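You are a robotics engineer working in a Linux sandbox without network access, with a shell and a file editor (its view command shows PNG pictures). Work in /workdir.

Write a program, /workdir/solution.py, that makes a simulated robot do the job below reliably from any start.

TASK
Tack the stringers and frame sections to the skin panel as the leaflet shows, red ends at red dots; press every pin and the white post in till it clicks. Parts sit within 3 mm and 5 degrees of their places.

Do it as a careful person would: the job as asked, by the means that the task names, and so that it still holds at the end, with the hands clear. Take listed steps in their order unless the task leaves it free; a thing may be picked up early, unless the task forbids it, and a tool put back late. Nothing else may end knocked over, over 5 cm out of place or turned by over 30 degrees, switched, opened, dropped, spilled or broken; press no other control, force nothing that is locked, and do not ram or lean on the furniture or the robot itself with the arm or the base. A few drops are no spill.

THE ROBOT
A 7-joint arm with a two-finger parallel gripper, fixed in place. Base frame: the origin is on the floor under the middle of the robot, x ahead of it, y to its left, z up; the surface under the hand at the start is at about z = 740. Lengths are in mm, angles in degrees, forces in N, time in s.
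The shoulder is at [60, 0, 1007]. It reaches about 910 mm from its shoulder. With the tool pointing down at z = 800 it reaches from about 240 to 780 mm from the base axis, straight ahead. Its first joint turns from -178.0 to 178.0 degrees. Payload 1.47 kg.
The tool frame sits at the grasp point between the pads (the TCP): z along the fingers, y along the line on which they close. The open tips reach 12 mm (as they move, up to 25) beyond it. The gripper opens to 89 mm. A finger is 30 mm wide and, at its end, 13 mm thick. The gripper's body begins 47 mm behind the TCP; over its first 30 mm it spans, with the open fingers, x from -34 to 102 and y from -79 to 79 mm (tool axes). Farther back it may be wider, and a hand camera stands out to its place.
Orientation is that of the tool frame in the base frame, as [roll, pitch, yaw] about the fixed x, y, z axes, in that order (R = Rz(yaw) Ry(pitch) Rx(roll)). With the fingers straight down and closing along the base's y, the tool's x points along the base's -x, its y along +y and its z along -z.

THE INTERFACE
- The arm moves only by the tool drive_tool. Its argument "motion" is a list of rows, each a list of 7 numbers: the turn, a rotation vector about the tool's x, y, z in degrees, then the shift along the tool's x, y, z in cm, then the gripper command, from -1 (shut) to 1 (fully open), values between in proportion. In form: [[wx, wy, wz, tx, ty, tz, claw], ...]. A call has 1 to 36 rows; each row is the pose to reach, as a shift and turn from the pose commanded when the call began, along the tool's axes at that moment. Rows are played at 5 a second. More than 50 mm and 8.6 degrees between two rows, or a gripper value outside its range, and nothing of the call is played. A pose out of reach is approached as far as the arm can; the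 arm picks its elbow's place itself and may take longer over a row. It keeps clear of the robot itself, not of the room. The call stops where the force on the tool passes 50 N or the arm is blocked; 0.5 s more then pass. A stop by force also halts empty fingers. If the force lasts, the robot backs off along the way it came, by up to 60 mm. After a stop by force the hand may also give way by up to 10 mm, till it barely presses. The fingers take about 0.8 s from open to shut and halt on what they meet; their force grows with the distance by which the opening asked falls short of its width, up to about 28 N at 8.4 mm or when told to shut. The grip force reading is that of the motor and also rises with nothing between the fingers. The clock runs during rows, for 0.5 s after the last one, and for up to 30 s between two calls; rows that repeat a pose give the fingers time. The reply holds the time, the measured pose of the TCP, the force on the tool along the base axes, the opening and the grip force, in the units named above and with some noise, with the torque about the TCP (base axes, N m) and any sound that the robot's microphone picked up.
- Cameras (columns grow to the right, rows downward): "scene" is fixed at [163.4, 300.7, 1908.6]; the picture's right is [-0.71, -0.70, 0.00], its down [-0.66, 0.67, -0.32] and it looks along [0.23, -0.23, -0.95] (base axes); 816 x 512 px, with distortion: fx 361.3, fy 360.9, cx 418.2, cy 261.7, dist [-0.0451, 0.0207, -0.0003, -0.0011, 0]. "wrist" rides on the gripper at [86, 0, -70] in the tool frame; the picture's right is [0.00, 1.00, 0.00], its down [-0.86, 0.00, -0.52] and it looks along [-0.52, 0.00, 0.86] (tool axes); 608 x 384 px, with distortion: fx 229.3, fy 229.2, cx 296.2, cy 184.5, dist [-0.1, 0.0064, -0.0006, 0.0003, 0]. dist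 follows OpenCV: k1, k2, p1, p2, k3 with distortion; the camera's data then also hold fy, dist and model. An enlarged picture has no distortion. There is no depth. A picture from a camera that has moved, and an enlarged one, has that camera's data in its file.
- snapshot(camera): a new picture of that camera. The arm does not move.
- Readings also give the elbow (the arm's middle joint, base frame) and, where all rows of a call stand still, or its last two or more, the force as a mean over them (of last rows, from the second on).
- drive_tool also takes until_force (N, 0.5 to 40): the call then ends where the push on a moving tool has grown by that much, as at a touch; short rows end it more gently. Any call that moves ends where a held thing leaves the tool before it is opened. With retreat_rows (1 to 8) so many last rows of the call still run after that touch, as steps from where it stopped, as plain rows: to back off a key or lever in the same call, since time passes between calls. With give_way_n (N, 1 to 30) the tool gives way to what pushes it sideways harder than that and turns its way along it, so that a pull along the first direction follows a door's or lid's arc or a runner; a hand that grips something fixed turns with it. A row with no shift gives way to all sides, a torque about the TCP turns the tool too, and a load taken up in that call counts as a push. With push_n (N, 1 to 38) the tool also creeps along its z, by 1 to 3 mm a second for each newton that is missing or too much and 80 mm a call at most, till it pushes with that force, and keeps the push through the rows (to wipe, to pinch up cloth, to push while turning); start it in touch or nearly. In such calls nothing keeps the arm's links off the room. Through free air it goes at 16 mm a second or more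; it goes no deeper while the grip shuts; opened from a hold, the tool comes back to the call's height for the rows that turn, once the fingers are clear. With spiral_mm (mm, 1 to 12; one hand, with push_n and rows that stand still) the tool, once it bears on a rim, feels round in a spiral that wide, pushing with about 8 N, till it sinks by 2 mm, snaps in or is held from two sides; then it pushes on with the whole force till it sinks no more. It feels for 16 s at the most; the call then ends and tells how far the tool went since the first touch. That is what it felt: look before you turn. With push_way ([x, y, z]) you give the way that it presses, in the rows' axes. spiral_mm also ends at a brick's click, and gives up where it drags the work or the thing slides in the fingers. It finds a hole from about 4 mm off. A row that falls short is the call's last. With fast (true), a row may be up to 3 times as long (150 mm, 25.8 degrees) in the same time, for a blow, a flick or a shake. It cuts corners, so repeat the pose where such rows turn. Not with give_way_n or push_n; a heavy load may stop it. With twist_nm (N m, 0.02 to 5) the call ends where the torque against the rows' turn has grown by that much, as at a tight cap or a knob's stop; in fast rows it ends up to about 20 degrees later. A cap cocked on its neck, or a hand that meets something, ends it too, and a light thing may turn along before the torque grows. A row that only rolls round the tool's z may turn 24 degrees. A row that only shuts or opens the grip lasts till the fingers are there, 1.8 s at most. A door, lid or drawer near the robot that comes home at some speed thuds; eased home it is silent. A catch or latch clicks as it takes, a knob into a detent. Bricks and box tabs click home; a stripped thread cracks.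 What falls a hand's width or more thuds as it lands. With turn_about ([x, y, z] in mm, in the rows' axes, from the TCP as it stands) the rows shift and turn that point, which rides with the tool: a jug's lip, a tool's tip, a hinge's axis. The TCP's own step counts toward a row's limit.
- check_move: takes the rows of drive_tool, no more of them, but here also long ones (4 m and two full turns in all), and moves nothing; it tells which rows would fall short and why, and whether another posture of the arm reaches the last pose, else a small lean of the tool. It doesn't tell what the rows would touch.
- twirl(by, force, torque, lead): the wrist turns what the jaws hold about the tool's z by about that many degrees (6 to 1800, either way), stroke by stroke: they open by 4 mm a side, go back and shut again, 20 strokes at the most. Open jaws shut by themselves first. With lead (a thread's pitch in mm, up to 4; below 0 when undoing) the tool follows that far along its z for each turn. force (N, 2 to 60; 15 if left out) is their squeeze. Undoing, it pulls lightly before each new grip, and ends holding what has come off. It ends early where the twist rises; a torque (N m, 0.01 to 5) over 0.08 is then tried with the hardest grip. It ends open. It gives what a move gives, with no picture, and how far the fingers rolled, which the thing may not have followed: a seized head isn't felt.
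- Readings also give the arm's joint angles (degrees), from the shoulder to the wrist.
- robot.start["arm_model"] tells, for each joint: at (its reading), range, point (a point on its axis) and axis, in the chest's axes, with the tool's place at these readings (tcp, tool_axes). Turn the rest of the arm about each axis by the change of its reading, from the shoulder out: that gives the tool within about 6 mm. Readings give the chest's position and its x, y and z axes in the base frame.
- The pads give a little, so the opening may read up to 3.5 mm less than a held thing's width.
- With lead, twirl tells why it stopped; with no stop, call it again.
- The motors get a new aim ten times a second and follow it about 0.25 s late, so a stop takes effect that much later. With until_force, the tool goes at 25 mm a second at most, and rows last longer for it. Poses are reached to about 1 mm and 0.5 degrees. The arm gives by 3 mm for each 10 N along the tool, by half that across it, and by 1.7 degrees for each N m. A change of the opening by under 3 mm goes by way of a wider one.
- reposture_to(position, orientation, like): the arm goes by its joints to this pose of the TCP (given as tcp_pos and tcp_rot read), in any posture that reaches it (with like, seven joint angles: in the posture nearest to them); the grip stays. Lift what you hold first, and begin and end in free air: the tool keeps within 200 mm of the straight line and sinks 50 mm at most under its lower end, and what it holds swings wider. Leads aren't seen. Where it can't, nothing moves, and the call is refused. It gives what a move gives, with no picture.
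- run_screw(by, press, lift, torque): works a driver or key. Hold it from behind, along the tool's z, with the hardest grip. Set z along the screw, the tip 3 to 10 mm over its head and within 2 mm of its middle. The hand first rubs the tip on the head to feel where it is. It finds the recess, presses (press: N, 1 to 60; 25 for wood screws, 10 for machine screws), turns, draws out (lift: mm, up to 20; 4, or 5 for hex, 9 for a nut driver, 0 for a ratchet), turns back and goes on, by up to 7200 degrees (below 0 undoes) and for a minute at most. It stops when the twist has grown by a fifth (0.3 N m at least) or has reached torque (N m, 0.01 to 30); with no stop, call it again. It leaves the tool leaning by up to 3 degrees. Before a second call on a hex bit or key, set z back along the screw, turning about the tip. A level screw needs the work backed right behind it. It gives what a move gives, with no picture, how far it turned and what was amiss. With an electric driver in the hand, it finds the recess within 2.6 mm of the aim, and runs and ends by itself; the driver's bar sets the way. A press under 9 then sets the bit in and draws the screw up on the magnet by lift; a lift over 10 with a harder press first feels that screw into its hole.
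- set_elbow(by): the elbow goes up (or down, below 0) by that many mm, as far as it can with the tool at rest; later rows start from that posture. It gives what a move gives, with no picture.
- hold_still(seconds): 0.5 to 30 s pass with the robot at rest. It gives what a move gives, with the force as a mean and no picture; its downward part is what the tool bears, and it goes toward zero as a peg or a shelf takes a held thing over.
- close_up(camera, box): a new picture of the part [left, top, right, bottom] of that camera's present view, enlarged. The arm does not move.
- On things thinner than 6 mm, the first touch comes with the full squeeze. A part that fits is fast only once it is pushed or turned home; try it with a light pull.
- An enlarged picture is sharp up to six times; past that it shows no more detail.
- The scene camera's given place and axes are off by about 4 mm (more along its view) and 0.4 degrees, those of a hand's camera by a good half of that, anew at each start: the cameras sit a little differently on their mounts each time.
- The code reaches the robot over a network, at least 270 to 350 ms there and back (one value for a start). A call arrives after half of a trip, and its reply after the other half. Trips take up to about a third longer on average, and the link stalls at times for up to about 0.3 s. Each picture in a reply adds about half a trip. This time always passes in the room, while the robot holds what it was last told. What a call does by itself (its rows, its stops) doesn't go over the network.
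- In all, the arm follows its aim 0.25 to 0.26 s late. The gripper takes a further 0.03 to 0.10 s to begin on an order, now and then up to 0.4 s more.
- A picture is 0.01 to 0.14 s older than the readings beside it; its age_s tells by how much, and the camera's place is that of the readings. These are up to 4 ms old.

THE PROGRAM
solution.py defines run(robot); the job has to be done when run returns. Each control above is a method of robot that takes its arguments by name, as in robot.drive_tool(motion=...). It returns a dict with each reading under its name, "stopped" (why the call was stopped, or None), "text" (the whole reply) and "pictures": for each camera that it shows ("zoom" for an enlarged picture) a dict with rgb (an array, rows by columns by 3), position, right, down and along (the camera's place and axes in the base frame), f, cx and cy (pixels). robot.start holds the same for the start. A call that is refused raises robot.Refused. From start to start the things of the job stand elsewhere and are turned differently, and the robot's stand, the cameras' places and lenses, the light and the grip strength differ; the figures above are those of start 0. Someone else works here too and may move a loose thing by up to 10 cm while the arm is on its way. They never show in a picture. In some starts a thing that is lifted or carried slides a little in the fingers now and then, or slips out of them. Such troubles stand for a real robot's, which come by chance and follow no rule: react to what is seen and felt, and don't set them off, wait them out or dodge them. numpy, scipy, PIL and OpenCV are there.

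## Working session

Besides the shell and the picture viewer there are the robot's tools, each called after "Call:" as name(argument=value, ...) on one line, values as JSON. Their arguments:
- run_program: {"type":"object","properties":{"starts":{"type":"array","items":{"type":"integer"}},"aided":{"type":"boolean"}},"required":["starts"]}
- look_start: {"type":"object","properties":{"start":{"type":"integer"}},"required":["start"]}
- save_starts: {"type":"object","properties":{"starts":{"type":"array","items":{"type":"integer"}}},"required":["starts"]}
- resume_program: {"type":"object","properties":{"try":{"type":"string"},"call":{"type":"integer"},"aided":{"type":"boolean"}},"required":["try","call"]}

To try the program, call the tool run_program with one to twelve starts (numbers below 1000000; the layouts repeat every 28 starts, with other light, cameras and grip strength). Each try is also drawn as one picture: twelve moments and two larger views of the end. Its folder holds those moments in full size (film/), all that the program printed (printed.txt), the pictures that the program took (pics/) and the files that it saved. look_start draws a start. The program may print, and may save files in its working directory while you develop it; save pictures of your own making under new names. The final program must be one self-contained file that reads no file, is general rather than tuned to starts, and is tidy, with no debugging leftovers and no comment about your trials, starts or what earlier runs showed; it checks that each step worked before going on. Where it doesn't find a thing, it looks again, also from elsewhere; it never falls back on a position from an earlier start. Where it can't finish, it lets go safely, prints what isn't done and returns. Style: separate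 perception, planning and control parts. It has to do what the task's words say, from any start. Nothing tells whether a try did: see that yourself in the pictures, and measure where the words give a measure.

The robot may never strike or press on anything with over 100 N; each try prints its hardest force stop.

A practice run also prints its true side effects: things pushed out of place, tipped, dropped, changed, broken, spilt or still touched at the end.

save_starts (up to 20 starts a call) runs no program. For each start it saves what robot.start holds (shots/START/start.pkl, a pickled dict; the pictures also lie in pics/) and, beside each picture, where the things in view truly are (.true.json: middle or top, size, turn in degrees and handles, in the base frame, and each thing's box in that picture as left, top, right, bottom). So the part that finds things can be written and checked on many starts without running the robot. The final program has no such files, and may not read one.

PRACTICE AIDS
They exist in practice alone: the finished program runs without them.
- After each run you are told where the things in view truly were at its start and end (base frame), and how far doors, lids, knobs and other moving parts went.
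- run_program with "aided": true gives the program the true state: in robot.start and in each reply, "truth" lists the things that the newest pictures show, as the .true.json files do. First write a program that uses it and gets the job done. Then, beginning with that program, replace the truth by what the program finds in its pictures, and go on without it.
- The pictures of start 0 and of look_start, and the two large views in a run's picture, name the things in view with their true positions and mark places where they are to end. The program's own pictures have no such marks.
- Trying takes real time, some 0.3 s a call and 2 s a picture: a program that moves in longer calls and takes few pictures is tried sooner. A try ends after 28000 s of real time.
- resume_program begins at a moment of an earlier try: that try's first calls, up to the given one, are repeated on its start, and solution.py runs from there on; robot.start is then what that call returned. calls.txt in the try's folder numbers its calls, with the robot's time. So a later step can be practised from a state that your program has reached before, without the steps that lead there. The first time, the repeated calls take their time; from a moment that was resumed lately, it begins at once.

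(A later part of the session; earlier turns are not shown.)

Call:
run_program(starts=[14,15,16,17,62,64,66,67,68,69,84,86], aided=true)

```text
start 14: the program ran to its end; ended at 1426 s after 817 calls; force stops 0; side effects: none; picture: runs/051_start14/film.png
truly, at the start (base frame, mm): stringer middle [451.0, 308.0, 751.0], turned 0.0 degrees; frame section middle [476.0, -167.0, 760.0], turned -90.0 degrees; stringer middle [451.0, 373.0, 751.0], turned 0.0 degrees; frame section middle [476.0, -239.0, 760.0], turned -90.0 degrees; gold tack pin middle [272.0, 521.0, 746.0], turned -125.0 degrees; gold tack pin middle [600.0, 508.0, 746.0], turned 125.0 degrees; gold tack pin middle [263.0, 401.0, 746.0], turned -110.0 degrees; gold tack pin middle [292.0, 449.0, 746.0], turned -52.0 degrees; gold tack pin middle [278.0, 244.0, 746.0], turned 146.0 degrees; gold tack pin middle [342.0, 558.0, 746.0], turned -175.0 degrees; black tack pin middle [264.0, -132.0, 746.0], turned -145.0 degrees; black tack pin middle [294.0, -71.0, 746.0], turned -158.0 degrees; black tack pin middle [393.0, -402.0, 746.0], turned 3.0 degrees; black tack pin middle [297.0, -415.0, 746.0], turned -109.0 degrees; black tack pin middle [522.0, -439.0, 746.0], turned -28.0 degrees; black tack pin middle [619.0, -383.0, 746.0], turned -57.0 degrees
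truly, at the end (base frame, mm): stringer middle [495.0, 68.0, 773.0], turned -90.0 degrees; frame section middle [441.0, 142.0, 782.0], turned -90.0 degrees; stringer middle [395.0, 69.0, 773.0], turned -90.0 degrees; frame section middle [441.0, 13.0, 782.0], turned -90.0 degrees; gold tack pin middle [491.0, 69.0, 775.0], turned 69.0 degrees; gold tack pin middle [391.0, -52.0, 775.0], turned 176.0 degrees; gold tack pin middle [491.0, 189.0, 775.0], turned 69.0 degrees; gold tack pin middle [491.0, -51.0, 775.0], turned 112.0 degrees; gold tack pin middle [391.0, 189.0, 775.0], turned 71.0 degrees; gold tack pin middle [391.0, 69.0, 775.0], turned 91.0 degrees; black tack pin middle [441.0, 4.0, 775.0], turned -146.0 degrees; black tack pin middle [353.0, 3.0, 775.0], turned 137.0 degrees; black tack pin middle [529.0, 4.0, 775.0], turned -166.0 degrees; black tack pin middle [441.0, 134.0, 775.0], turned 178.0 degrees; black tack pin middle [353.0, 134.0, 775.0], turned -157.0 degrees; black tack pin middle [529.0, 133.0, 775.0], turned -148.0 degrees
All parts are set.
troubles 1
wall 1418 cpu 46 refused 0

start 15: the program ran to its end; ended at 50 s after 32 calls; force stops 0; side effects: none; picture: runs/051_start15/film.png
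truly, at the start (base frame, mm): stringer middle [451.0, 308.0, 751.0], turned 0.0 degrees; frame section middle [477.0, -171.0, 760.0], turned -93.0 degrees; stringer middle [451.0, 373.0, 751.0], turned 0.0 degrees; frame section middle [476.0, -239.0, 760.0], turned -90.0 degrees; gold tack pin middle [298.0, 561.0, 746.0], turned 86.0 degrees; gold tack pin middle [580.0, 537.0, 746.0], turned 24.0 degrees; gold tack pin middle [420.0, 454.0, 768.0], turned -90.0 degrees; gold tack pin middle [387.0, 550.0, 746.0], turned -117.0 degrees; gold tack pin middle [300.0, 426.0, 746.0], turned -121.0 degrees; gold tack pin middle [640.0, 489.0, 746.0], turned 24.0 degrees; black tack pin middle [292.0, -30.0, 756.0], turned 23.0 degrees; black tack pin middle [280.0, -87.0, 746.0], turned 167.0 degrees; black tack pin middle [304.0, -264.0, 746.0], turned -53.0 degrees; black tack pin middle [317.0, -153.0, 746.0], turned -85.0 degrees; black tack pin middle [708.0, -222.0, 746.0], turned 5.0 degrees; black tack pin middle [616.0, -357.0, 746.0], turned -144.0 degrees
truly, at the end (base frame, mm): stringer middle [451.0, 308.0, 751.0], turned 0.0 degrees; frame section middle [477.0, -171.0, 760.0], turned -93.0 degrees; stringer middle [451.0, 373.0, 751.0], turned 0.0 degrees; frame section middle [476.0, -239.0, 760.0], turned -90.0 degrees; gold tack pin middle [298.0, 561.0, 746.0], turned 86.0 degrees; gold tack pin middle [580.0, 537.0, 746.0], turned 24.0 degrees; gold tack pin middle [420.0, 454.0, 768.0], turned -90.0 degrees; gold tack pin middle [387.0, 550.0, 746.0], turned -117.0 degrees; gold tack pin middle [300.0, 426.0, 746.0], turned -121.0 degrees; gold tack pin middle [640.0, 489.0, 746.0], turned 24.0 degrees; black tack pin middle [292.0,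 -30.0, 756.0], turned 23.0 degrees; black tack pin middle [280.0, -87.0, 746.0], turned 167.0 degrees; black tack pin middle [304.0, -264.0, 746.0], turned -53.0 degrees; black tack pin middle [317.0, -153.0, 746.0], turned -85.0 degrees; black tack pin middle [708.0, -222.0, 746.0], turned 5.0 degrees; black tack pin middle [616.0, -357.0, 746.0], turned -144.0 degrees
Stopped: the skin panel is not found
Not done: 2 x stringer, 6 x gold pin, 2 x frame section, 6 x black pin, 1 x white post
troubles 0
EXC AttributeError("'NoneType' object has no attribute 'p'") 3055
wall 52 cpu 1 refused 2

start 16: the program ran to its end; ended at 1477 s after 866 calls; force stops 0; side effects: none; picture: runs/051_start16/film.png
truly, at the start (base frame, mm): stringer middle [251.0, 487.0, 751.0], turned 45.0 degrees; frame section middle [605.0, 168.0, 760.0], turned -45.0 degrees; stringer middle [205.0, 533.0, 751.0], turned 45.0 degrees; frame section middle [656.0, 117.0, 760.0], turned -45.0 degrees; gold tack pin middle [151.0, 321.0, 746.0], turned 40.0 degrees; gold tack pin middle [403.0, 634.0, 746.0], turned -161.0 degrees; gold tack pin middle [359.0, 677.0, 746.0], turned 178.0 degrees; gold tack pin middle [322.0, 732.0, 746.0], turned 11.0 degrees; gold tack pin middle [185.0, 753.0, 746.0], turned 117.0 degrees; gold tack pin middle [31.0, 472.0, 746.0], turned -164.0 degrees; black tack pin middle [574.0, -25.0, 746.0], turned -173.0 degrees; black tack pin middle [827.0, 196.0, 746.0], turned -28.0 degrees; black tack pin middle [600.0, -100.0, 746.0], turned 136.0 degrees; black tack pin middle [708.0, -77.0, 746.0], turned -122.0 degrees; black tack pin middle [638.0, 301.0, 746.0], turned -95.0 degrees; black tack pin middle [484.0, 57.0, 746.0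], turned 139.0 degrees
truly, at the end (base frame, mm): stringer middle [451.0, 349.0, 773.0], turned -45.0 degrees; frame section middle [361.0, 363.0, 782.0], turned -45.0 degrees; stringer middle [381.0, 278.0, 773.0], turned -45.0 degrees; frame section middle [453.0, 271.0, 782.0], turned -45.0 degrees; gold tack pin middle [448.0, 346.0, 775.0], turned 157.0 degrees; gold tack pin middle [463.0, 190.0, 775.0], turned 145.0 degrees; gold tack pin middle [533.0, 261.0, 775.0], turned 169.0 degrees; gold tack pin middle [364.0, 431.0, 775.0], turned 116.0 degrees; gold tack pin middle [378.0, 275.0, 775.0], turned -171.0 degrees; gold tack pin middle [293.0, 360.0, 775.0], turned 149.0 degrees; black tack pin middle [367.0, 356.0, 775.0], turned -160.0 degrees; black tack pin middle [429.0, 418.0, 775.0], turned -106.0 degrees; black tack pin middle [521.0, 327.0, 775.0], turned -62.0 degrees; black tack pin middle [305.0, 294.0, 775.0], turned -114.0 degrees; black tack pin middle [459.0, 265.0, 775.0], turned -103.0 degrees; black tack pin middle [397.0, 202.0, 775.0], turned 31.0 degrees
All parts are set.
troubles 2
wall 1478 cpu 51 refused 0

start 17: the program ran to its end; ended at 1827 s after 1107 calls; force stops 0; side effects: none; picture: runs/051_start17/film.png
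truly, at the start (base frame, mm): stringer middle [486.0, 343.0, 751.0], turned 0.0 degrees; frame section middle [511.0, -132.0, 760.0], turned -90.0 degrees; stringer middle [486.0, 408.0, 751.0], turned 0.0 degrees; frame section middle [511.0, -204.0, 760.0], turned -90.0 degrees; gold tack pin middle [332.0, 271.0, 746.0], turned -5.0 degrees; gold tack pin middle [373.0, 614.0, 746.0], turned 99.0 degrees; gold tack pin middle [305.0, 292.0, 746.0], turned 135.0 degrees; gold tack pin middle [289.0, 371.0, 746.0], turned -21.0 degrees; gold tack pin middle [363.0, 555.0, 746.0], turned -139.0 degrees; gold tack pin middle [682.0, 489.0, 746.0], turned 176.0 degrees; black tack pin middle [320.0, -317.0, 746.0], turned -42.0 degrees; black tack pin middle [286.0, -120.0, 746.0], turned 10.0 degrees; black tack pin middle [515.0, -400.0, 746.0], turned 124.0 degrees; black tack pin middle [626.0, -259.0, 746.0], turned 133.0 degrees; black tack pin middle [618.0, -370.0, 746.0], turned -54.0 degrees; black tack pin middle [667.0, -116.0, 746.0], turned 140.0 degrees
truly, at the end (base frame, mm): stringer middle [530.0, 104.0, 773.0], turned -90.0 degrees; frame section middle [477.0, 178.0, 782.0], turned -90.0 degrees; stringer middle [431.0, 104.0, 773.0], turned -90.0 degrees; frame section middle [476.0, 48.0, 782.0], turned -90.0 degrees; gold tack pin middle [426.0, -16.0, 775.0], turned -28.0 degrees; gold tack pin middle [526.0, 104.0, 775.0], turned 115.0 degrees; gold tack pin middle [426.0, 104.0, 775.0], turned 64.0 degrees; gold tack pin middle [526.0, 224.0, 775.0], turned 95.0 degrees; gold tack pin middle [526.0, -16.0, 775.0], turned 154.0 degrees; gold tack pin middle [426.0, 224.0, 775.0], turned 111.0 degrees; black tack pin middle [476.0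, 169.0, 775.0], turned -159.0 degrees; black tack pin middle [564.0, 39.0, 775.0], turned -126.0 degrees; black tack pin middle [388.0, 169.0, 775.0], turned 36.0 degrees; black tack pin middle [388.0, 39.0, 775.0], turned -155.0 degrees; black tack pin middle [564.0, 169.0, 775.0], turned -138.0 degrees; black tack pin middle [476.0, 39.0, 775.0], turned 175.0 degrees
All parts are set.
troubles 10
wall 1848 cpu 96 refused 0

start 62: the program ran to its end; ended at 1650 s after 963 calls; force stops 0; side effects: none; picture: runs/051_start62/film.png
truly, at the start (base frame, mm): stringer middle [251.0, 487.0, 751.0], turned 45.0 degrees; frame section middle [605.0, 168.0, 760.0], turned -45.0 degrees; stringer middle [205.0, 533.0, 751.0], turned 45.0 degrees; frame section middle [656.0, 117.0, 760.0], turned -45.0 degrees; gold tack pin middle [46.0, 537.0, 746.0], turned 172.0 degrees; gold tack pin middle [195.0, 772.0, 746.0], turned 180.0 degrees; gold tack pin middle [278.0, 749.0, 746.0], turned -143.0 degrees; gold tack pin middle [156.0, 597.0, 768.0], turned -45.0 degrees; gold tack pin middle [15.0, 620.0, 746.0], turned 58.0 degrees; gold tack pin middle [190.0, 335.0, 746.0], turned -146.0 degrees; black tack pin middle [427.0, 86.0, 746.0], turned -140.0 degrees; black tack pin middle [913.0, 161.0, 746.0], turned -108.0 degrees; black tack pin middle [657.0, -106.0, 746.0], turned -156.0 degrees; black tack pin middle [324.0, 146.0, 746.0], turned -101.0 degrees; black tack pin middle [728.0, -68.0, 746.0], turned 80.0 degrees; black tack pin middle [710.0, 299.0, 746.0], turned -88.0 degrees
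truly, at the end (base frame, mm): stringer middle [452.0, 349.0, 773.0], turned -45.0 degrees; frame section middle [361.0, 363.0, 782.0], turned -45.0 degrees; stringer middle [381.0, 278.0, 773.0], turned -45.0 degrees; frame section middle [452.0, 271.0, 782.0], turned -45.0 degrees; gold tack pin middle [378.0, 275.0, 775.0], turned -142.0 degrees; gold tack pin middle [534.0, 261.0, 775.0], turned 169.0 degrees; gold tack pin middle [293.0, 360.0, 775.0], turned 87.0 degrees; gold tack pin middle [364.0, 431.0, 775.0], turned 140.0 degrees; gold tack pin middle [448.0, 346.0, 775.0], turned 153.0 degrees; gold tack pin middle [463.0, 190.0, 775.0], turned -100.0 degrees; black tack pin middle [397.0, 202.0, 775.0], turned -100.0 degrees; black tack pin middle [367.0, 357.0, 775.0], turned -116.0 degrees; black tack pin middle [429.0, 418.0, 775.0], turned -105.0 degrees; black tack pin middle [459.0, 265.0, 775.0], turned -131.0 degrees; black tack pin middle [521.0, 327.0, 775.0], turned -107.0 degrees; black tack pin middle [305.0, 294.0, 775.0], turned -116.0 degrees
All parts are set.
troubles 6
wall 1662 cpu 88 refused 1

start 64: the program ran to its end; ended at 1261 s after 757 calls; force stops 0; side effects: none; picture: runs/051_start64/film.png
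truly, at the start (base frame, mm): stringer middle [486.0, 131.0, 751.0], turned 0.0 degrees; frame section middle [511.0, -344.0, 760.0], turned -90.0 degrees; stringer middle [486.0, 196.0, 751.0], turned 0.0 degrees; frame section middle [511.0, -416.0, 760.0], turned -90.0 degrees; gold tack pin middle [315.0, 289.0, 746.0], turned 140.0 degrees; gold tack pin middle [290.0, 247.0, 746.0], turned 28.0 degrees; gold tack pin middle [401.0, 329.0, 746.0], turned -49.0 degrees; gold tack pin middle [632.0, 274.0, 746.0], turned -64.0 degrees; gold tack pin middle [367.0, 358.0, 746.0], turned -90.0 degrees; gold tack pin middle [332.0, 341.0, 746.0], turned 52.0 degrees; black tack pin middle [682.0, -504.0, 746.0], turned -19.0 degrees; black tack pin middle [733.0, -411.0, 746.0], turned 149.0 degrees; black tack pin middle [306.0, -511.0, 746.0], turned 130.0 degrees; black tack pin middle [379.0, -607.0, 746.0], turned 162.0 degrees; black tack pin middle [345.0, -460.0, 746.0], turned -110.0 degrees; black tack pin middle [487.0, -591.0, 746.0], turned 94.0 degrees
truly, at the end (base frame, mm): stringer middle [531.0, -108.0, 773.0], turned -90.0 degrees; frame section middle [477.0, -34.0, 782.0], turned -90.0 degrees; stringer middle [431.0, -108.0, 773.0], turned -90.0 degrees; frame section middle [477.0, -165.0, 782.0], turned -90.0 degrees; gold tack pin middle [426.0, -108.0, 775.0], turned 120.0 degrees; gold tack pin middle [526.0, -228.0, 775.0], turned 112.0 degrees; gold tack pin middle [426.0, -228.0, 775.0], turned 126.0 degrees; gold tack pin middle [427.0, 12.0, 775.0], turned 46.0 degrees; gold tack pin middle [526.0, 12.0, 775.0], turned -165.0 degrees; gold tack pin middle [526.0, -108.0, 775.0], turned 111.0 degrees; black tack pin middle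 [476.0, -173.0, 775.0], turned -176.0 degrees; black tack pin middle [388.0, -173.0, 775.0], turned -135.0 degrees; black tack pin middle [388.0, -43.0, 775.0], turned -161.0 degrees; black tack pin middle [476.0, -43.0, 775.0], turned -171.0 degrees; black tack pin middle [564.0, -43.0, 775.0], turned -148.0 degrees; black tack pin middle [564.0, -173.0, 775.0], turned -134.0 degrees
All parts are set.
troubles 0
wall 1311 cpu 42 refused 0

start 66: the program ran to its end; ended at 2047 s after 1180 calls; force stops 0; side effects: none; picture: runs/051_start66/film.png
truly, at the start (base frame, mm): stringer middle [251.0, 487.0, 751.0], turned 45.0 degrees; frame section middle [605.0, 168.0, 760.0], turned -45.0 degrees; stringer middle [205.0, 533.0, 751.0], turned 45.0 degrees; frame section middle [656.0, 117.0, 760.0], turned -45.0 degrees; gold tack pin middle [-53.0, 559.0, 746.0], turned -97.0 degrees; gold tack pin middle [316.0, 704.0, 746.0], turned 110.0 degrees; gold tack pin middle [46.0, 615.0, 746.0], turned -43.0 degrees; gold tack pin middle [54.0, 450.0, 746.0], turned -37.0 degrees; gold tack pin middle [306.0, 764.0, 746.0], turned -129.0 degrees; gold tack pin middle [174.0, 773.0, 746.0], turned 59.0 degrees; black tack pin middle [670.0, -106.0, 746.0], turned -105.0 degrees; black tack pin middle [474.0, 36.0, 746.0], turned 115.0 degrees; black tack pin middle [742.0, 248.0, 746.0], turned -99.0 degrees; black tack pin middle [469.0, -11.0, 746.0], turned 17.0 degrees; black tack pin middle [810.0, 299.0, 746.0], turned -145.0 degrees; black tack pin middle [654.0, 298.0, 746.0], turned -147.0 degrees
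truly, at the end (base frame, mm): stringer middle [381.0, 278.0, 773.0], turned -45.0 degrees; frame section middle [361.0, 363.0, 782.0], turned -45.0 degrees; stringer middle [451.0, 349.0, 773.0], turned -45.0 degrees; frame section middle [453.0, 271.0, 782.0], turned -45.0 degrees; gold tack pin middle [533.0, 261.0, 775.0], turned -11.0 degrees; gold tack pin middle [293.0, 360.0, 775.0], turned 88.0 degrees; gold tack pin middle [363.0, 430.0, 775.0], turned 117.0 degrees; gold tack pin middle [448.0, 346.0, 775.0], turned 165.0 degrees; gold tack pin middle [378.0, 275.0, 775.0], turned -170.0 degrees; gold tack pin middle [463.0, 190.0, 775.0], turned 126.0 degrees; black tack pin middle [521.0, 327.0, 775.0], turned -122.0 degrees; black tack pin middle [459.0, 264.0, 775.0], turned -141.0 degrees; black tack pin middle [305.0, 294.0, 775.0], turned -115.0 degrees; black tack pin middle [367.0, 356.0, 775.0], turned -93.0 degrees; black tack pin middle [397.0, 202.0, 775.0], turned -100.0 degrees; black tack pin middle [429.0, 418.0, 775.0], turned -104.0 degrees
All parts are set.
troubles 15
wall 2080 cpu 160 refused 0

start 67: the program ran to its end; ended at 1490 s after 868 calls; force stops 0; side effects: none; picture: runs/051_start67/film.png
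truly, at the start (base frame, mm): stringer middle [486.0, 273.0, 751.0], turned 0.0 degrees; frame section middle [511.0, -203.0, 760.0], turned -90.0 degrees; stringer middle [486.0, 338.0, 751.0], turned 0.0 degrees; frame section middle [511.0, -275.0, 760.0], turned -90.0 degrees; gold tack pin middle [285.0, 278.0, 746.0], turned 137.0 degrees; gold tack pin middle [314.0, 437.0, 746.0], turned -68.0 degrees; gold tack pin middle [302.0, 207.0, 746.0], turned 1.0 degrees; gold tack pin middle [428.0, 491.0, 746.0], turned 132.0 degrees; gold tack pin middle [328.0, 388.0, 746.0], turned 64.0 degrees; gold tack pin middle [726.0, 384.0, 746.0], turned 92.0 degrees; black tack pin middle [368.0, -452.0, 746.0], turned -7.0 degrees; black tack pin middle [700.0, -211.0, 746.0], turned 152.0 degrees; black tack pin middle [325.0, -299.0, 746.0], turned 58.0 degrees; black tack pin middle [333.0, -402.0, 746.0], turned 88.0 degrees; black tack pin middle [733.0, -253.0, 746.0], turned -90.0 degrees; black tack pin middle [541.0, -440.0, 746.0], turned 110.0 degrees
truly, at the end (base frame, mm): stringer middle [531.0, 34.0, 773.0], turned -90.0 degrees; frame section middle [476.0, 107.0, 782.0], turned -90.0 degrees; stringer middle [431.0, 33.0, 773.0], turned -90.0 degrees; frame section middle [477.0, -23.0, 782.0], turned -90.0 degrees; gold tack pin middle [526.0, 33.0, 775.0], turned 58.0 degrees; gold tack pin middle [526.0, 153.0, 775.0], turned 69.0 degrees; gold tack pin middle [526.0, -87.0, 775.0], turned 121.0 degrees; gold tack pin middle [426.0, 153.0, 775.0], turned 21.0 degrees; gold tack pin middle [426.0, -87.0, 775.0], turned 146.0 degrees; gold tack pin middle [426.0, 33.0, 775.0], turned 54.0 degrees; black tack pin middle [476.0, -32.0,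 775.0], turned -171.0 degrees; black tack pin middle [564.0, -32.0, 775.0], turned 166.0 degrees; black tack pin middle [388.0, 98.0, 775.0], turned 180.0 degrees; black tack pin middle [564.0, 98.0, 775.0], turned -149.0 degrees; black tack pin middle [476.0, 98.0, 775.0], turned -159.0 degrees; black tack pin middle [388.0, -32.0, 775.0], turned -147.0 degrees
All parts are set.
troubles 4
wall 1506 cpu 68 refused 0

start 68: the program ran to its end; ended at 1349 s after 756 calls; force stops 0; side effects: none; picture: runs/051_start68/film.png
truly, at the start (base frame, mm): stringer middle [551.0, 310.0, 751.0], turned 0.0 degrees; frame section middle [547.0, -167.0, 760.0], turned -90.0 degrees; stringer middle [522.0, 373.0, 751.0], turned 0.0 degrees; frame section middle [547.0, -239.0, 760.0], turned -90.0 degrees; gold tack pin middle [721.0, 527.0, 746.0], turned 179.0 degrees; gold tack pin middle [390.0, 550.0, 746.0], turned -108.0 degrees; gold tack pin middle [369.0, 473.0, 746.0], turned -51.0 degrees; gold tack pin middle [331.0, 171.0, 746.0], turned 138.0 degrees; gold tack pin middle [790.0, 432.0, 746.0], turned -58.0 degrees; gold tack pin middle [676.0, 471.0, 746.0], turned -15.0 degrees; black tack pin middle [456.0, -288.0, 746.0], turned -85.0 degrees; black tack pin middle [753.0, -207.0, 746.0], turned -92.0 degrees; black tack pin middle [323.0, 14.0, 746.0], turned -135.0 degrees; black tack pin middle [376.0, -129.0, 746.0], turned -8.0 degrees; black tack pin middle [655.0, -385.0, 746.0], turned 166.0 degrees; black tack pin middle [386.0, -399.0, 746.0], turned 84.0 degrees
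truly, at the end (base frame, mm): stringer middle [566.0, 68.0, 773.0], turned -90.0 degrees; frame section middle [512.0, 142.0, 782.0], turned -90.0 degrees; stringer middle [466.0, 69.0, 773.0], turned -90.0 degrees; frame section middle [512.0, 12.0, 782.0], turned -90.0 degrees; gold tack pin middle [462.0, -51.0, 775.0], turned -176.0 degrees; gold tack pin middle [562.0, 189.0, 775.0], turned 72.0 degrees; gold tack pin middle [462.0, 68.0, 775.0], turned 67.0 degrees; gold tack pin middle [462.0, 189.0, 775.0], turned 71.0 degrees; gold tack pin middle [562.0, -52.0, 775.0], turned 121.0 degrees; gold tack pin middle [562.0, 68.0, 775.0], turned 71.0 degrees; black tack pin middle [424.0, 3.0, 775.0], turned 64.0 degrees; black tack pin middle [600.0, 4.0, 775.0], turned -152.0 degrees; black tack pin middle [512.0, 3.0, 775.0], turned -141.0 degrees; black tack pin middle [424.0, 134.0, 775.0], turned 172.0 degrees; black tack pin middle [512.0, 133.0, 775.0], turned -159.0 degrees; black tack pin middle [599.0, 133.0, 775.0], turned -149.0 degrees
All parts are set.
troubles 0
wall 1373 cpu 54 refused 0

start 69: the program ran to its end; ended at 2384 s after 1370 calls; force stops 0; side effects: none; picture: runs/051_start69/film.png
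truly, at the start (base frame, mm): stringer middle [451.0, 308.0, 751.0], turned 0.0 degrees; frame section middle [476.0, -167.0, 760.0], turned -90.0 degrees; stringer middle [451.0, 373.0, 751.0], turned 0.0 degrees; frame section middle [476.0, -239.0, 760.0], turned -90.0 degrees; gold tack pin middle [359.0, 512.0, 746.0], turned 114.0 degrees; gold tack pin middle [251.0, 425.0, 746.0], turned 63.0 degrees; gold tack pin middle [283.0, 490.0, 746.0], turned 12.0 degrees; gold tack pin middle [734.0, 398.0, 746.0], turned -61.0 degrees; gold tack pin middle [662.0, 416.0, 746.0], turned -100.0 degrees; gold tack pin middle [542.0, 545.0, 746.0], turned -85.0 degrees; black tack pin middle [320.0, -420.0, 746.0], turned 149.0 degrees; black tack pin middle [641.0, -411.0, 746.0], turned 25.0 degrees; black tack pin middle [698.0, -290.0, 746.0], turned 145.0 degrees; black tack pin middle [394.0, -386.0, 746.0], turned 135.0 degrees; black tack pin middle [459.0, -394.0, 746.0], turned 50.0 degrees; black tack pin middle [641.0, -346.0, 746.0], turned -113.0 degrees
truly, at the end (base frame, mm): stringer middle [396.0, 68.0, 773.0], turned -90.0 degrees; frame section middle [441.0, 142.0, 782.0], turned -90.0 degrees; stringer middle [495.0, 68.0, 773.0], turned -90.0 degrees; frame section middle [441.0, 12.0, 782.0], turned -90.0 degrees; gold tack pin middle [391.0, -51.0, 775.0], turned 175.0 degrees; gold tack pin middle [491.0, 189.0, 775.0], turned 26.0 degrees; gold tack pin middle [391.0, 189.0, 775.0], turned 70.0 degrees; gold tack pin middle [391.0, 69.0, 775.0], turned 51.0 degrees; gold tack pin middle [491.0, 69.0, 775.0], turned 61.0 degrees; gold tack pin middle [491.0, -51.0, 775.0], turned 111.0 degrees; black tack pin middle [441.0, 134.0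, 775.0], turned -159.0 degrees; black tack pin middle [353.0, 3.0, 775.0], turned -158.0 degrees; black tack pin middle [441.0, 3.0, 775.0], turned -176.0 degrees; black tack pin middle [529.0, 133.0, 775.0], turned -151.0 degrees; black tack pin middle [529.0, 3.0, 775.0], turned -117.0 degrees; black tack pin middle [353.0, 134.0, 775.0], turned -171.0 degrees
All parts are set.
troubles 9
wall 2305 cpu 127 refused 0

start 84: the program ran to its end; ended at 1749 s after 993 calls; force stops 0; side effects: none; picture: runs/051_start84/film.png
truly, at the start (base frame, mm): stringer middle [451.0, 167.0, 751.0], turned 0.0 degrees; frame section middle [476.0, -309.0, 760.0], turned -90.0 degrees; stringer middle [449.0, 231.0, 751.0], turned 1.0 degrees; frame section middle [476.0, -381.0, 760.0], turned -90.0 degrees; gold tack pin middle [277.0, 264.0, 746.0], turned 118.0 degrees; gold tack pin middle [353.0, 346.0, 746.0], turned 118.0 degrees; gold tack pin middle [303.0, 376.0, 746.0], turned 17.0 degrees; gold tack pin middle [392.0, 411.0, 746.0], turned 22.0 degrees; gold tack pin middle [574.0, 378.0, 746.0], turned -160.0 degrees; gold tack pin middle [262.0, 351.0, 746.0], turned -132.0 degrees; black tack pin middle [375.0, -495.0, 746.0], turned 63.0 degrees; black tack pin middle [281.0, -264.0, 746.0], turned -136.0 degrees; black tack pin middle [693.0, -465.0, 746.0], turned 128.0 degrees; black tack pin middle [666.0, -324.0, 746.0], turned 35.0 degrees; black tack pin middle [666.0, -530.0, 746.0], turned 47.0 degrees; black tack pin middle [408.0, -593.0, 746.0], turned 164.0 degrees
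truly, at the end (base frame, mm): stringer middle [495.0, -73.0, 773.0], turned -90.0 degrees; frame section middle [441.0, 1.0, 782.0], turned -90.0 degrees; stringer middle [395.0, -73.0, 773.0], turned -90.0 degrees; frame section middle [441.0, -129.0, 782.0], turned -90.0 degrees; gold tack pin middle [391.0, 47.0, 775.0], turned 65.0 degrees; gold tack pin middle [391.0, -193.0, 775.0], turned 126.0 degrees; gold tack pin middle [491.0, -193.0, 775.0], turned 99.0 degrees; gold tack pin middle [491.0, 47.0, 775.0], turned 55.0 degrees; gold tack pin middle [391.0, -73.0, 775.0], turned 135.0 degrees; gold tack pin middle [491.0, -73.0, 775.0], turned 105.0 degrees; black tack pin middle [441.0, -138.0, 775.0], turned -176.0 degrees; black tack pin middle [353.0, -8.0, 775.0], turned 135.0 degrees; black tack pin middle [353.0, -138.0, 775.0], turned -149.0 degrees; black tack pin middle [441.0, -8.0, 775.0], turned 145.0 degrees; black tack pin middle [529.0, -138.0, 775.0], turned -169.0 degrees; black tack pin middle [529.0, -8.0, 775.0], turned -152.0 degrees
All parts are set.
troubles 4
wall 1707 cpu 63 refused 0

start 86: the program ran to its end; ended at 1379 s after 794 calls; force stops 0; side effects: none; picture: runs/051_start86/film.png
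truly, at the start (base frame, mm): stringer middle [592.0, 167.0, 751.0], turned 0.0 degrees; frame section middle [617.0, -309.0, 760.0], turned -90.0 degrees; stringer middle [592.0, 232.0, 751.0], turned 0.0 degrees; frame section middle [617.0, -381.0, 760.0], turned -90.0 degrees; gold tack pin middle [810.0, 330.0, 746.0], turned 8.0 degrees; gold tack pin middle [410.0, 294.0, 746.0], turned 83.0 degrees; gold tack pin middle [434.0, 385.0, 746.0], turned -163.0 degrees; gold tack pin middle [403.0, 100.0, 746.0], turned 167.0 degrees; gold tack pin middle [533.0, 393.0, 746.0], turned -92.0 degrees; gold tack pin middle [736.0, 108.0, 746.0], turned 82.0 degrees; black tack pin middle [724.0, -543.0, 746.0], turned 123.0 degrees; black tack pin middle [420.0, -398.0, 746.0], turned -1.0 degrees; black tack pin middle [504.0, -356.0, 746.0], turned 83.0 degrees; black tack pin middle [401.0, -313.0, 746.0], turned 170.0 degrees; black tack pin middle [498.0, -289.0, 746.0], turned -87.0 degrees; black tack pin middle [528.0, -503.0, 746.0], turned 20.0 degrees
truly, at the end (base frame, mm): stringer middle [636.0, -73.0, 773.0], turned -90.0 degrees; frame section middle [583.0, 1.0, 782.0], turned -90.0 degrees; stringer middle [537.0, -73.0, 773.0], turned -90.0 degrees; frame section middle [582.0, -129.0, 782.0], turned -90.0 degrees; gold tack pin middle [532.0, -193.0, 775.0], turned 62.0 degrees; gold tack pin middle [532.0, 47.0, 775.0], turned 58.0 degrees; gold tack pin middle [632.0, 47.0, 775.0], turned 69.0 degrees; gold tack pin middle [632.0, -73.0, 775.0], turned 111.0 degrees; gold tack pin middle [632.0, -193.0, 775.0], turned 112.0 degrees; gold tack pin middle [532.0, -73.0, 775.0], turned 127.0 degrees; black tack pin middle [494.0, -138.0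, 775.0], turned -128.0 degrees; black tack pin middle [670.0, -138.0, 775.0], turned -174.0 degrees; black tack pin middle [582.0, -8.0, 775.0], turned -172.0 degrees; black tack pin middle [670.0, -8.0, 775.0], turned -172.0 degrees; black tack pin middle [494.0, -8.0, 775.0], turned -48.0 degrees; black tack pin middle [582.0, -138.0, 775.0], turned -118.0 degrees
All parts are set.
troubles 0
wall 1385 cpu 46 refused 0
```

```bash
cd /workdir && ls runs | tail -20 && wc -l src/*
```

```text
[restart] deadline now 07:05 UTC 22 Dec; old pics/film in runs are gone
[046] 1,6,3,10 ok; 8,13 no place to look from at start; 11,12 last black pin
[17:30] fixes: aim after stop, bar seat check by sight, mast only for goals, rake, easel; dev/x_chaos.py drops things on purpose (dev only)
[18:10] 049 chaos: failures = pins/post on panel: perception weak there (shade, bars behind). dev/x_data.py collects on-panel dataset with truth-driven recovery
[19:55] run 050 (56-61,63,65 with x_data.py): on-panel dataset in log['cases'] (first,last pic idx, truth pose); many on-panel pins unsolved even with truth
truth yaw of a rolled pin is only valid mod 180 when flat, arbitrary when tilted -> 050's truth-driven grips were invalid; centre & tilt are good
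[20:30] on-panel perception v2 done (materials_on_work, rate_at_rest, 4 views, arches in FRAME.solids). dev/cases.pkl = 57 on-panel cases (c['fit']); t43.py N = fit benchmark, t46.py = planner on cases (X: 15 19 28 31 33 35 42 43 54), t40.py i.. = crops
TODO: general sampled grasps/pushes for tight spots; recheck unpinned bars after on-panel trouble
050_start56
050_start57
050_start58
050_start59
050_start60
050_start61
050_start63
050_start65
051_start14
051_start15
051_start16
051_start17
051_start62
051_start64
051_start66
051_start67
051_start68
051_start69
051_start84
051_start86
   178 src/00_head.py
   209 src/10_drawing.py
   137 src/20_view.py
    63 src/25_panel.py
   185 src/30_study.py
   114 src/32_bars.py
    69 src/33_toppled.py
   290 src/34_pins.py
   176 src/40_kinematics.py
   187 src/45_paths.py
   302 src/50_grasps.py
   135 src/55_righting.py
   123 src/57_shoving.py
   122 src/60_arm.py
   194 src/70_lookout.py
   380 src/75_hands.py
    86 src/80_job.py
  2950 total
```

```bash
cd /workdir && cat runs/051_start15/printed.txt | head -60; cat runs/051_start15/calls.txt | head -50; ls runs/051_start15/pics
```

```text
Stopped: the skin panel is not found
Not done: 2 x stringer, 6 x gold pin, 2 x frame section, 6 x black pin, 1 x white post
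troubles 0
EXC AttributeError("'NoneType' object has no attribute 'p'") 3055
wall 52 cpu 1 refused 2
1 1.9 s reposture_to
2 3.4 s reposture_to
3 5.2 s reposture_to
4 6.5 s hold_still
5 6.9 s close_up
6 8.4 s reposture_to
7 9.7 s hold_still
8 10.1 s close_up
9 13.0 s reposture_to
10 14.3 s hold_still
11 14.6 s close_up
12 17.6 s reposture_to
13 19.8 s reposture_to
14 21.1 s hold_still
15 21.4 s close_up
16 24.0 s reposture_to
17 25.3 s hold_still
18 25.7 s close_up
19 28.3 s reposture_to
20 30.8 s reposture_to
21 34.8 s reposture_to
22 36.1 s hold_still
23 36.5 s close_up
24 39.9 s reposture_to
25 41.7 s reposture_to
26 44.5 s reposture_to
27 46.6 s reposture_to
28 47.9 s hold_still
29 48.2 s close_up
30 49.6 s drive_tool
000_scene.json
000_scene.png
000_wrist.json
000_wrist.png
006_zoom.json
006_zoom.png
009_zoom.json
009_zoom.png
013_zoom.json
013_zoom.png
018_zoom.json
018_zoom.png
022_zoom.json
022_zoom.png
031_zoom.json
031_zoom.png
039_zoom.json
039_zoom.png
```

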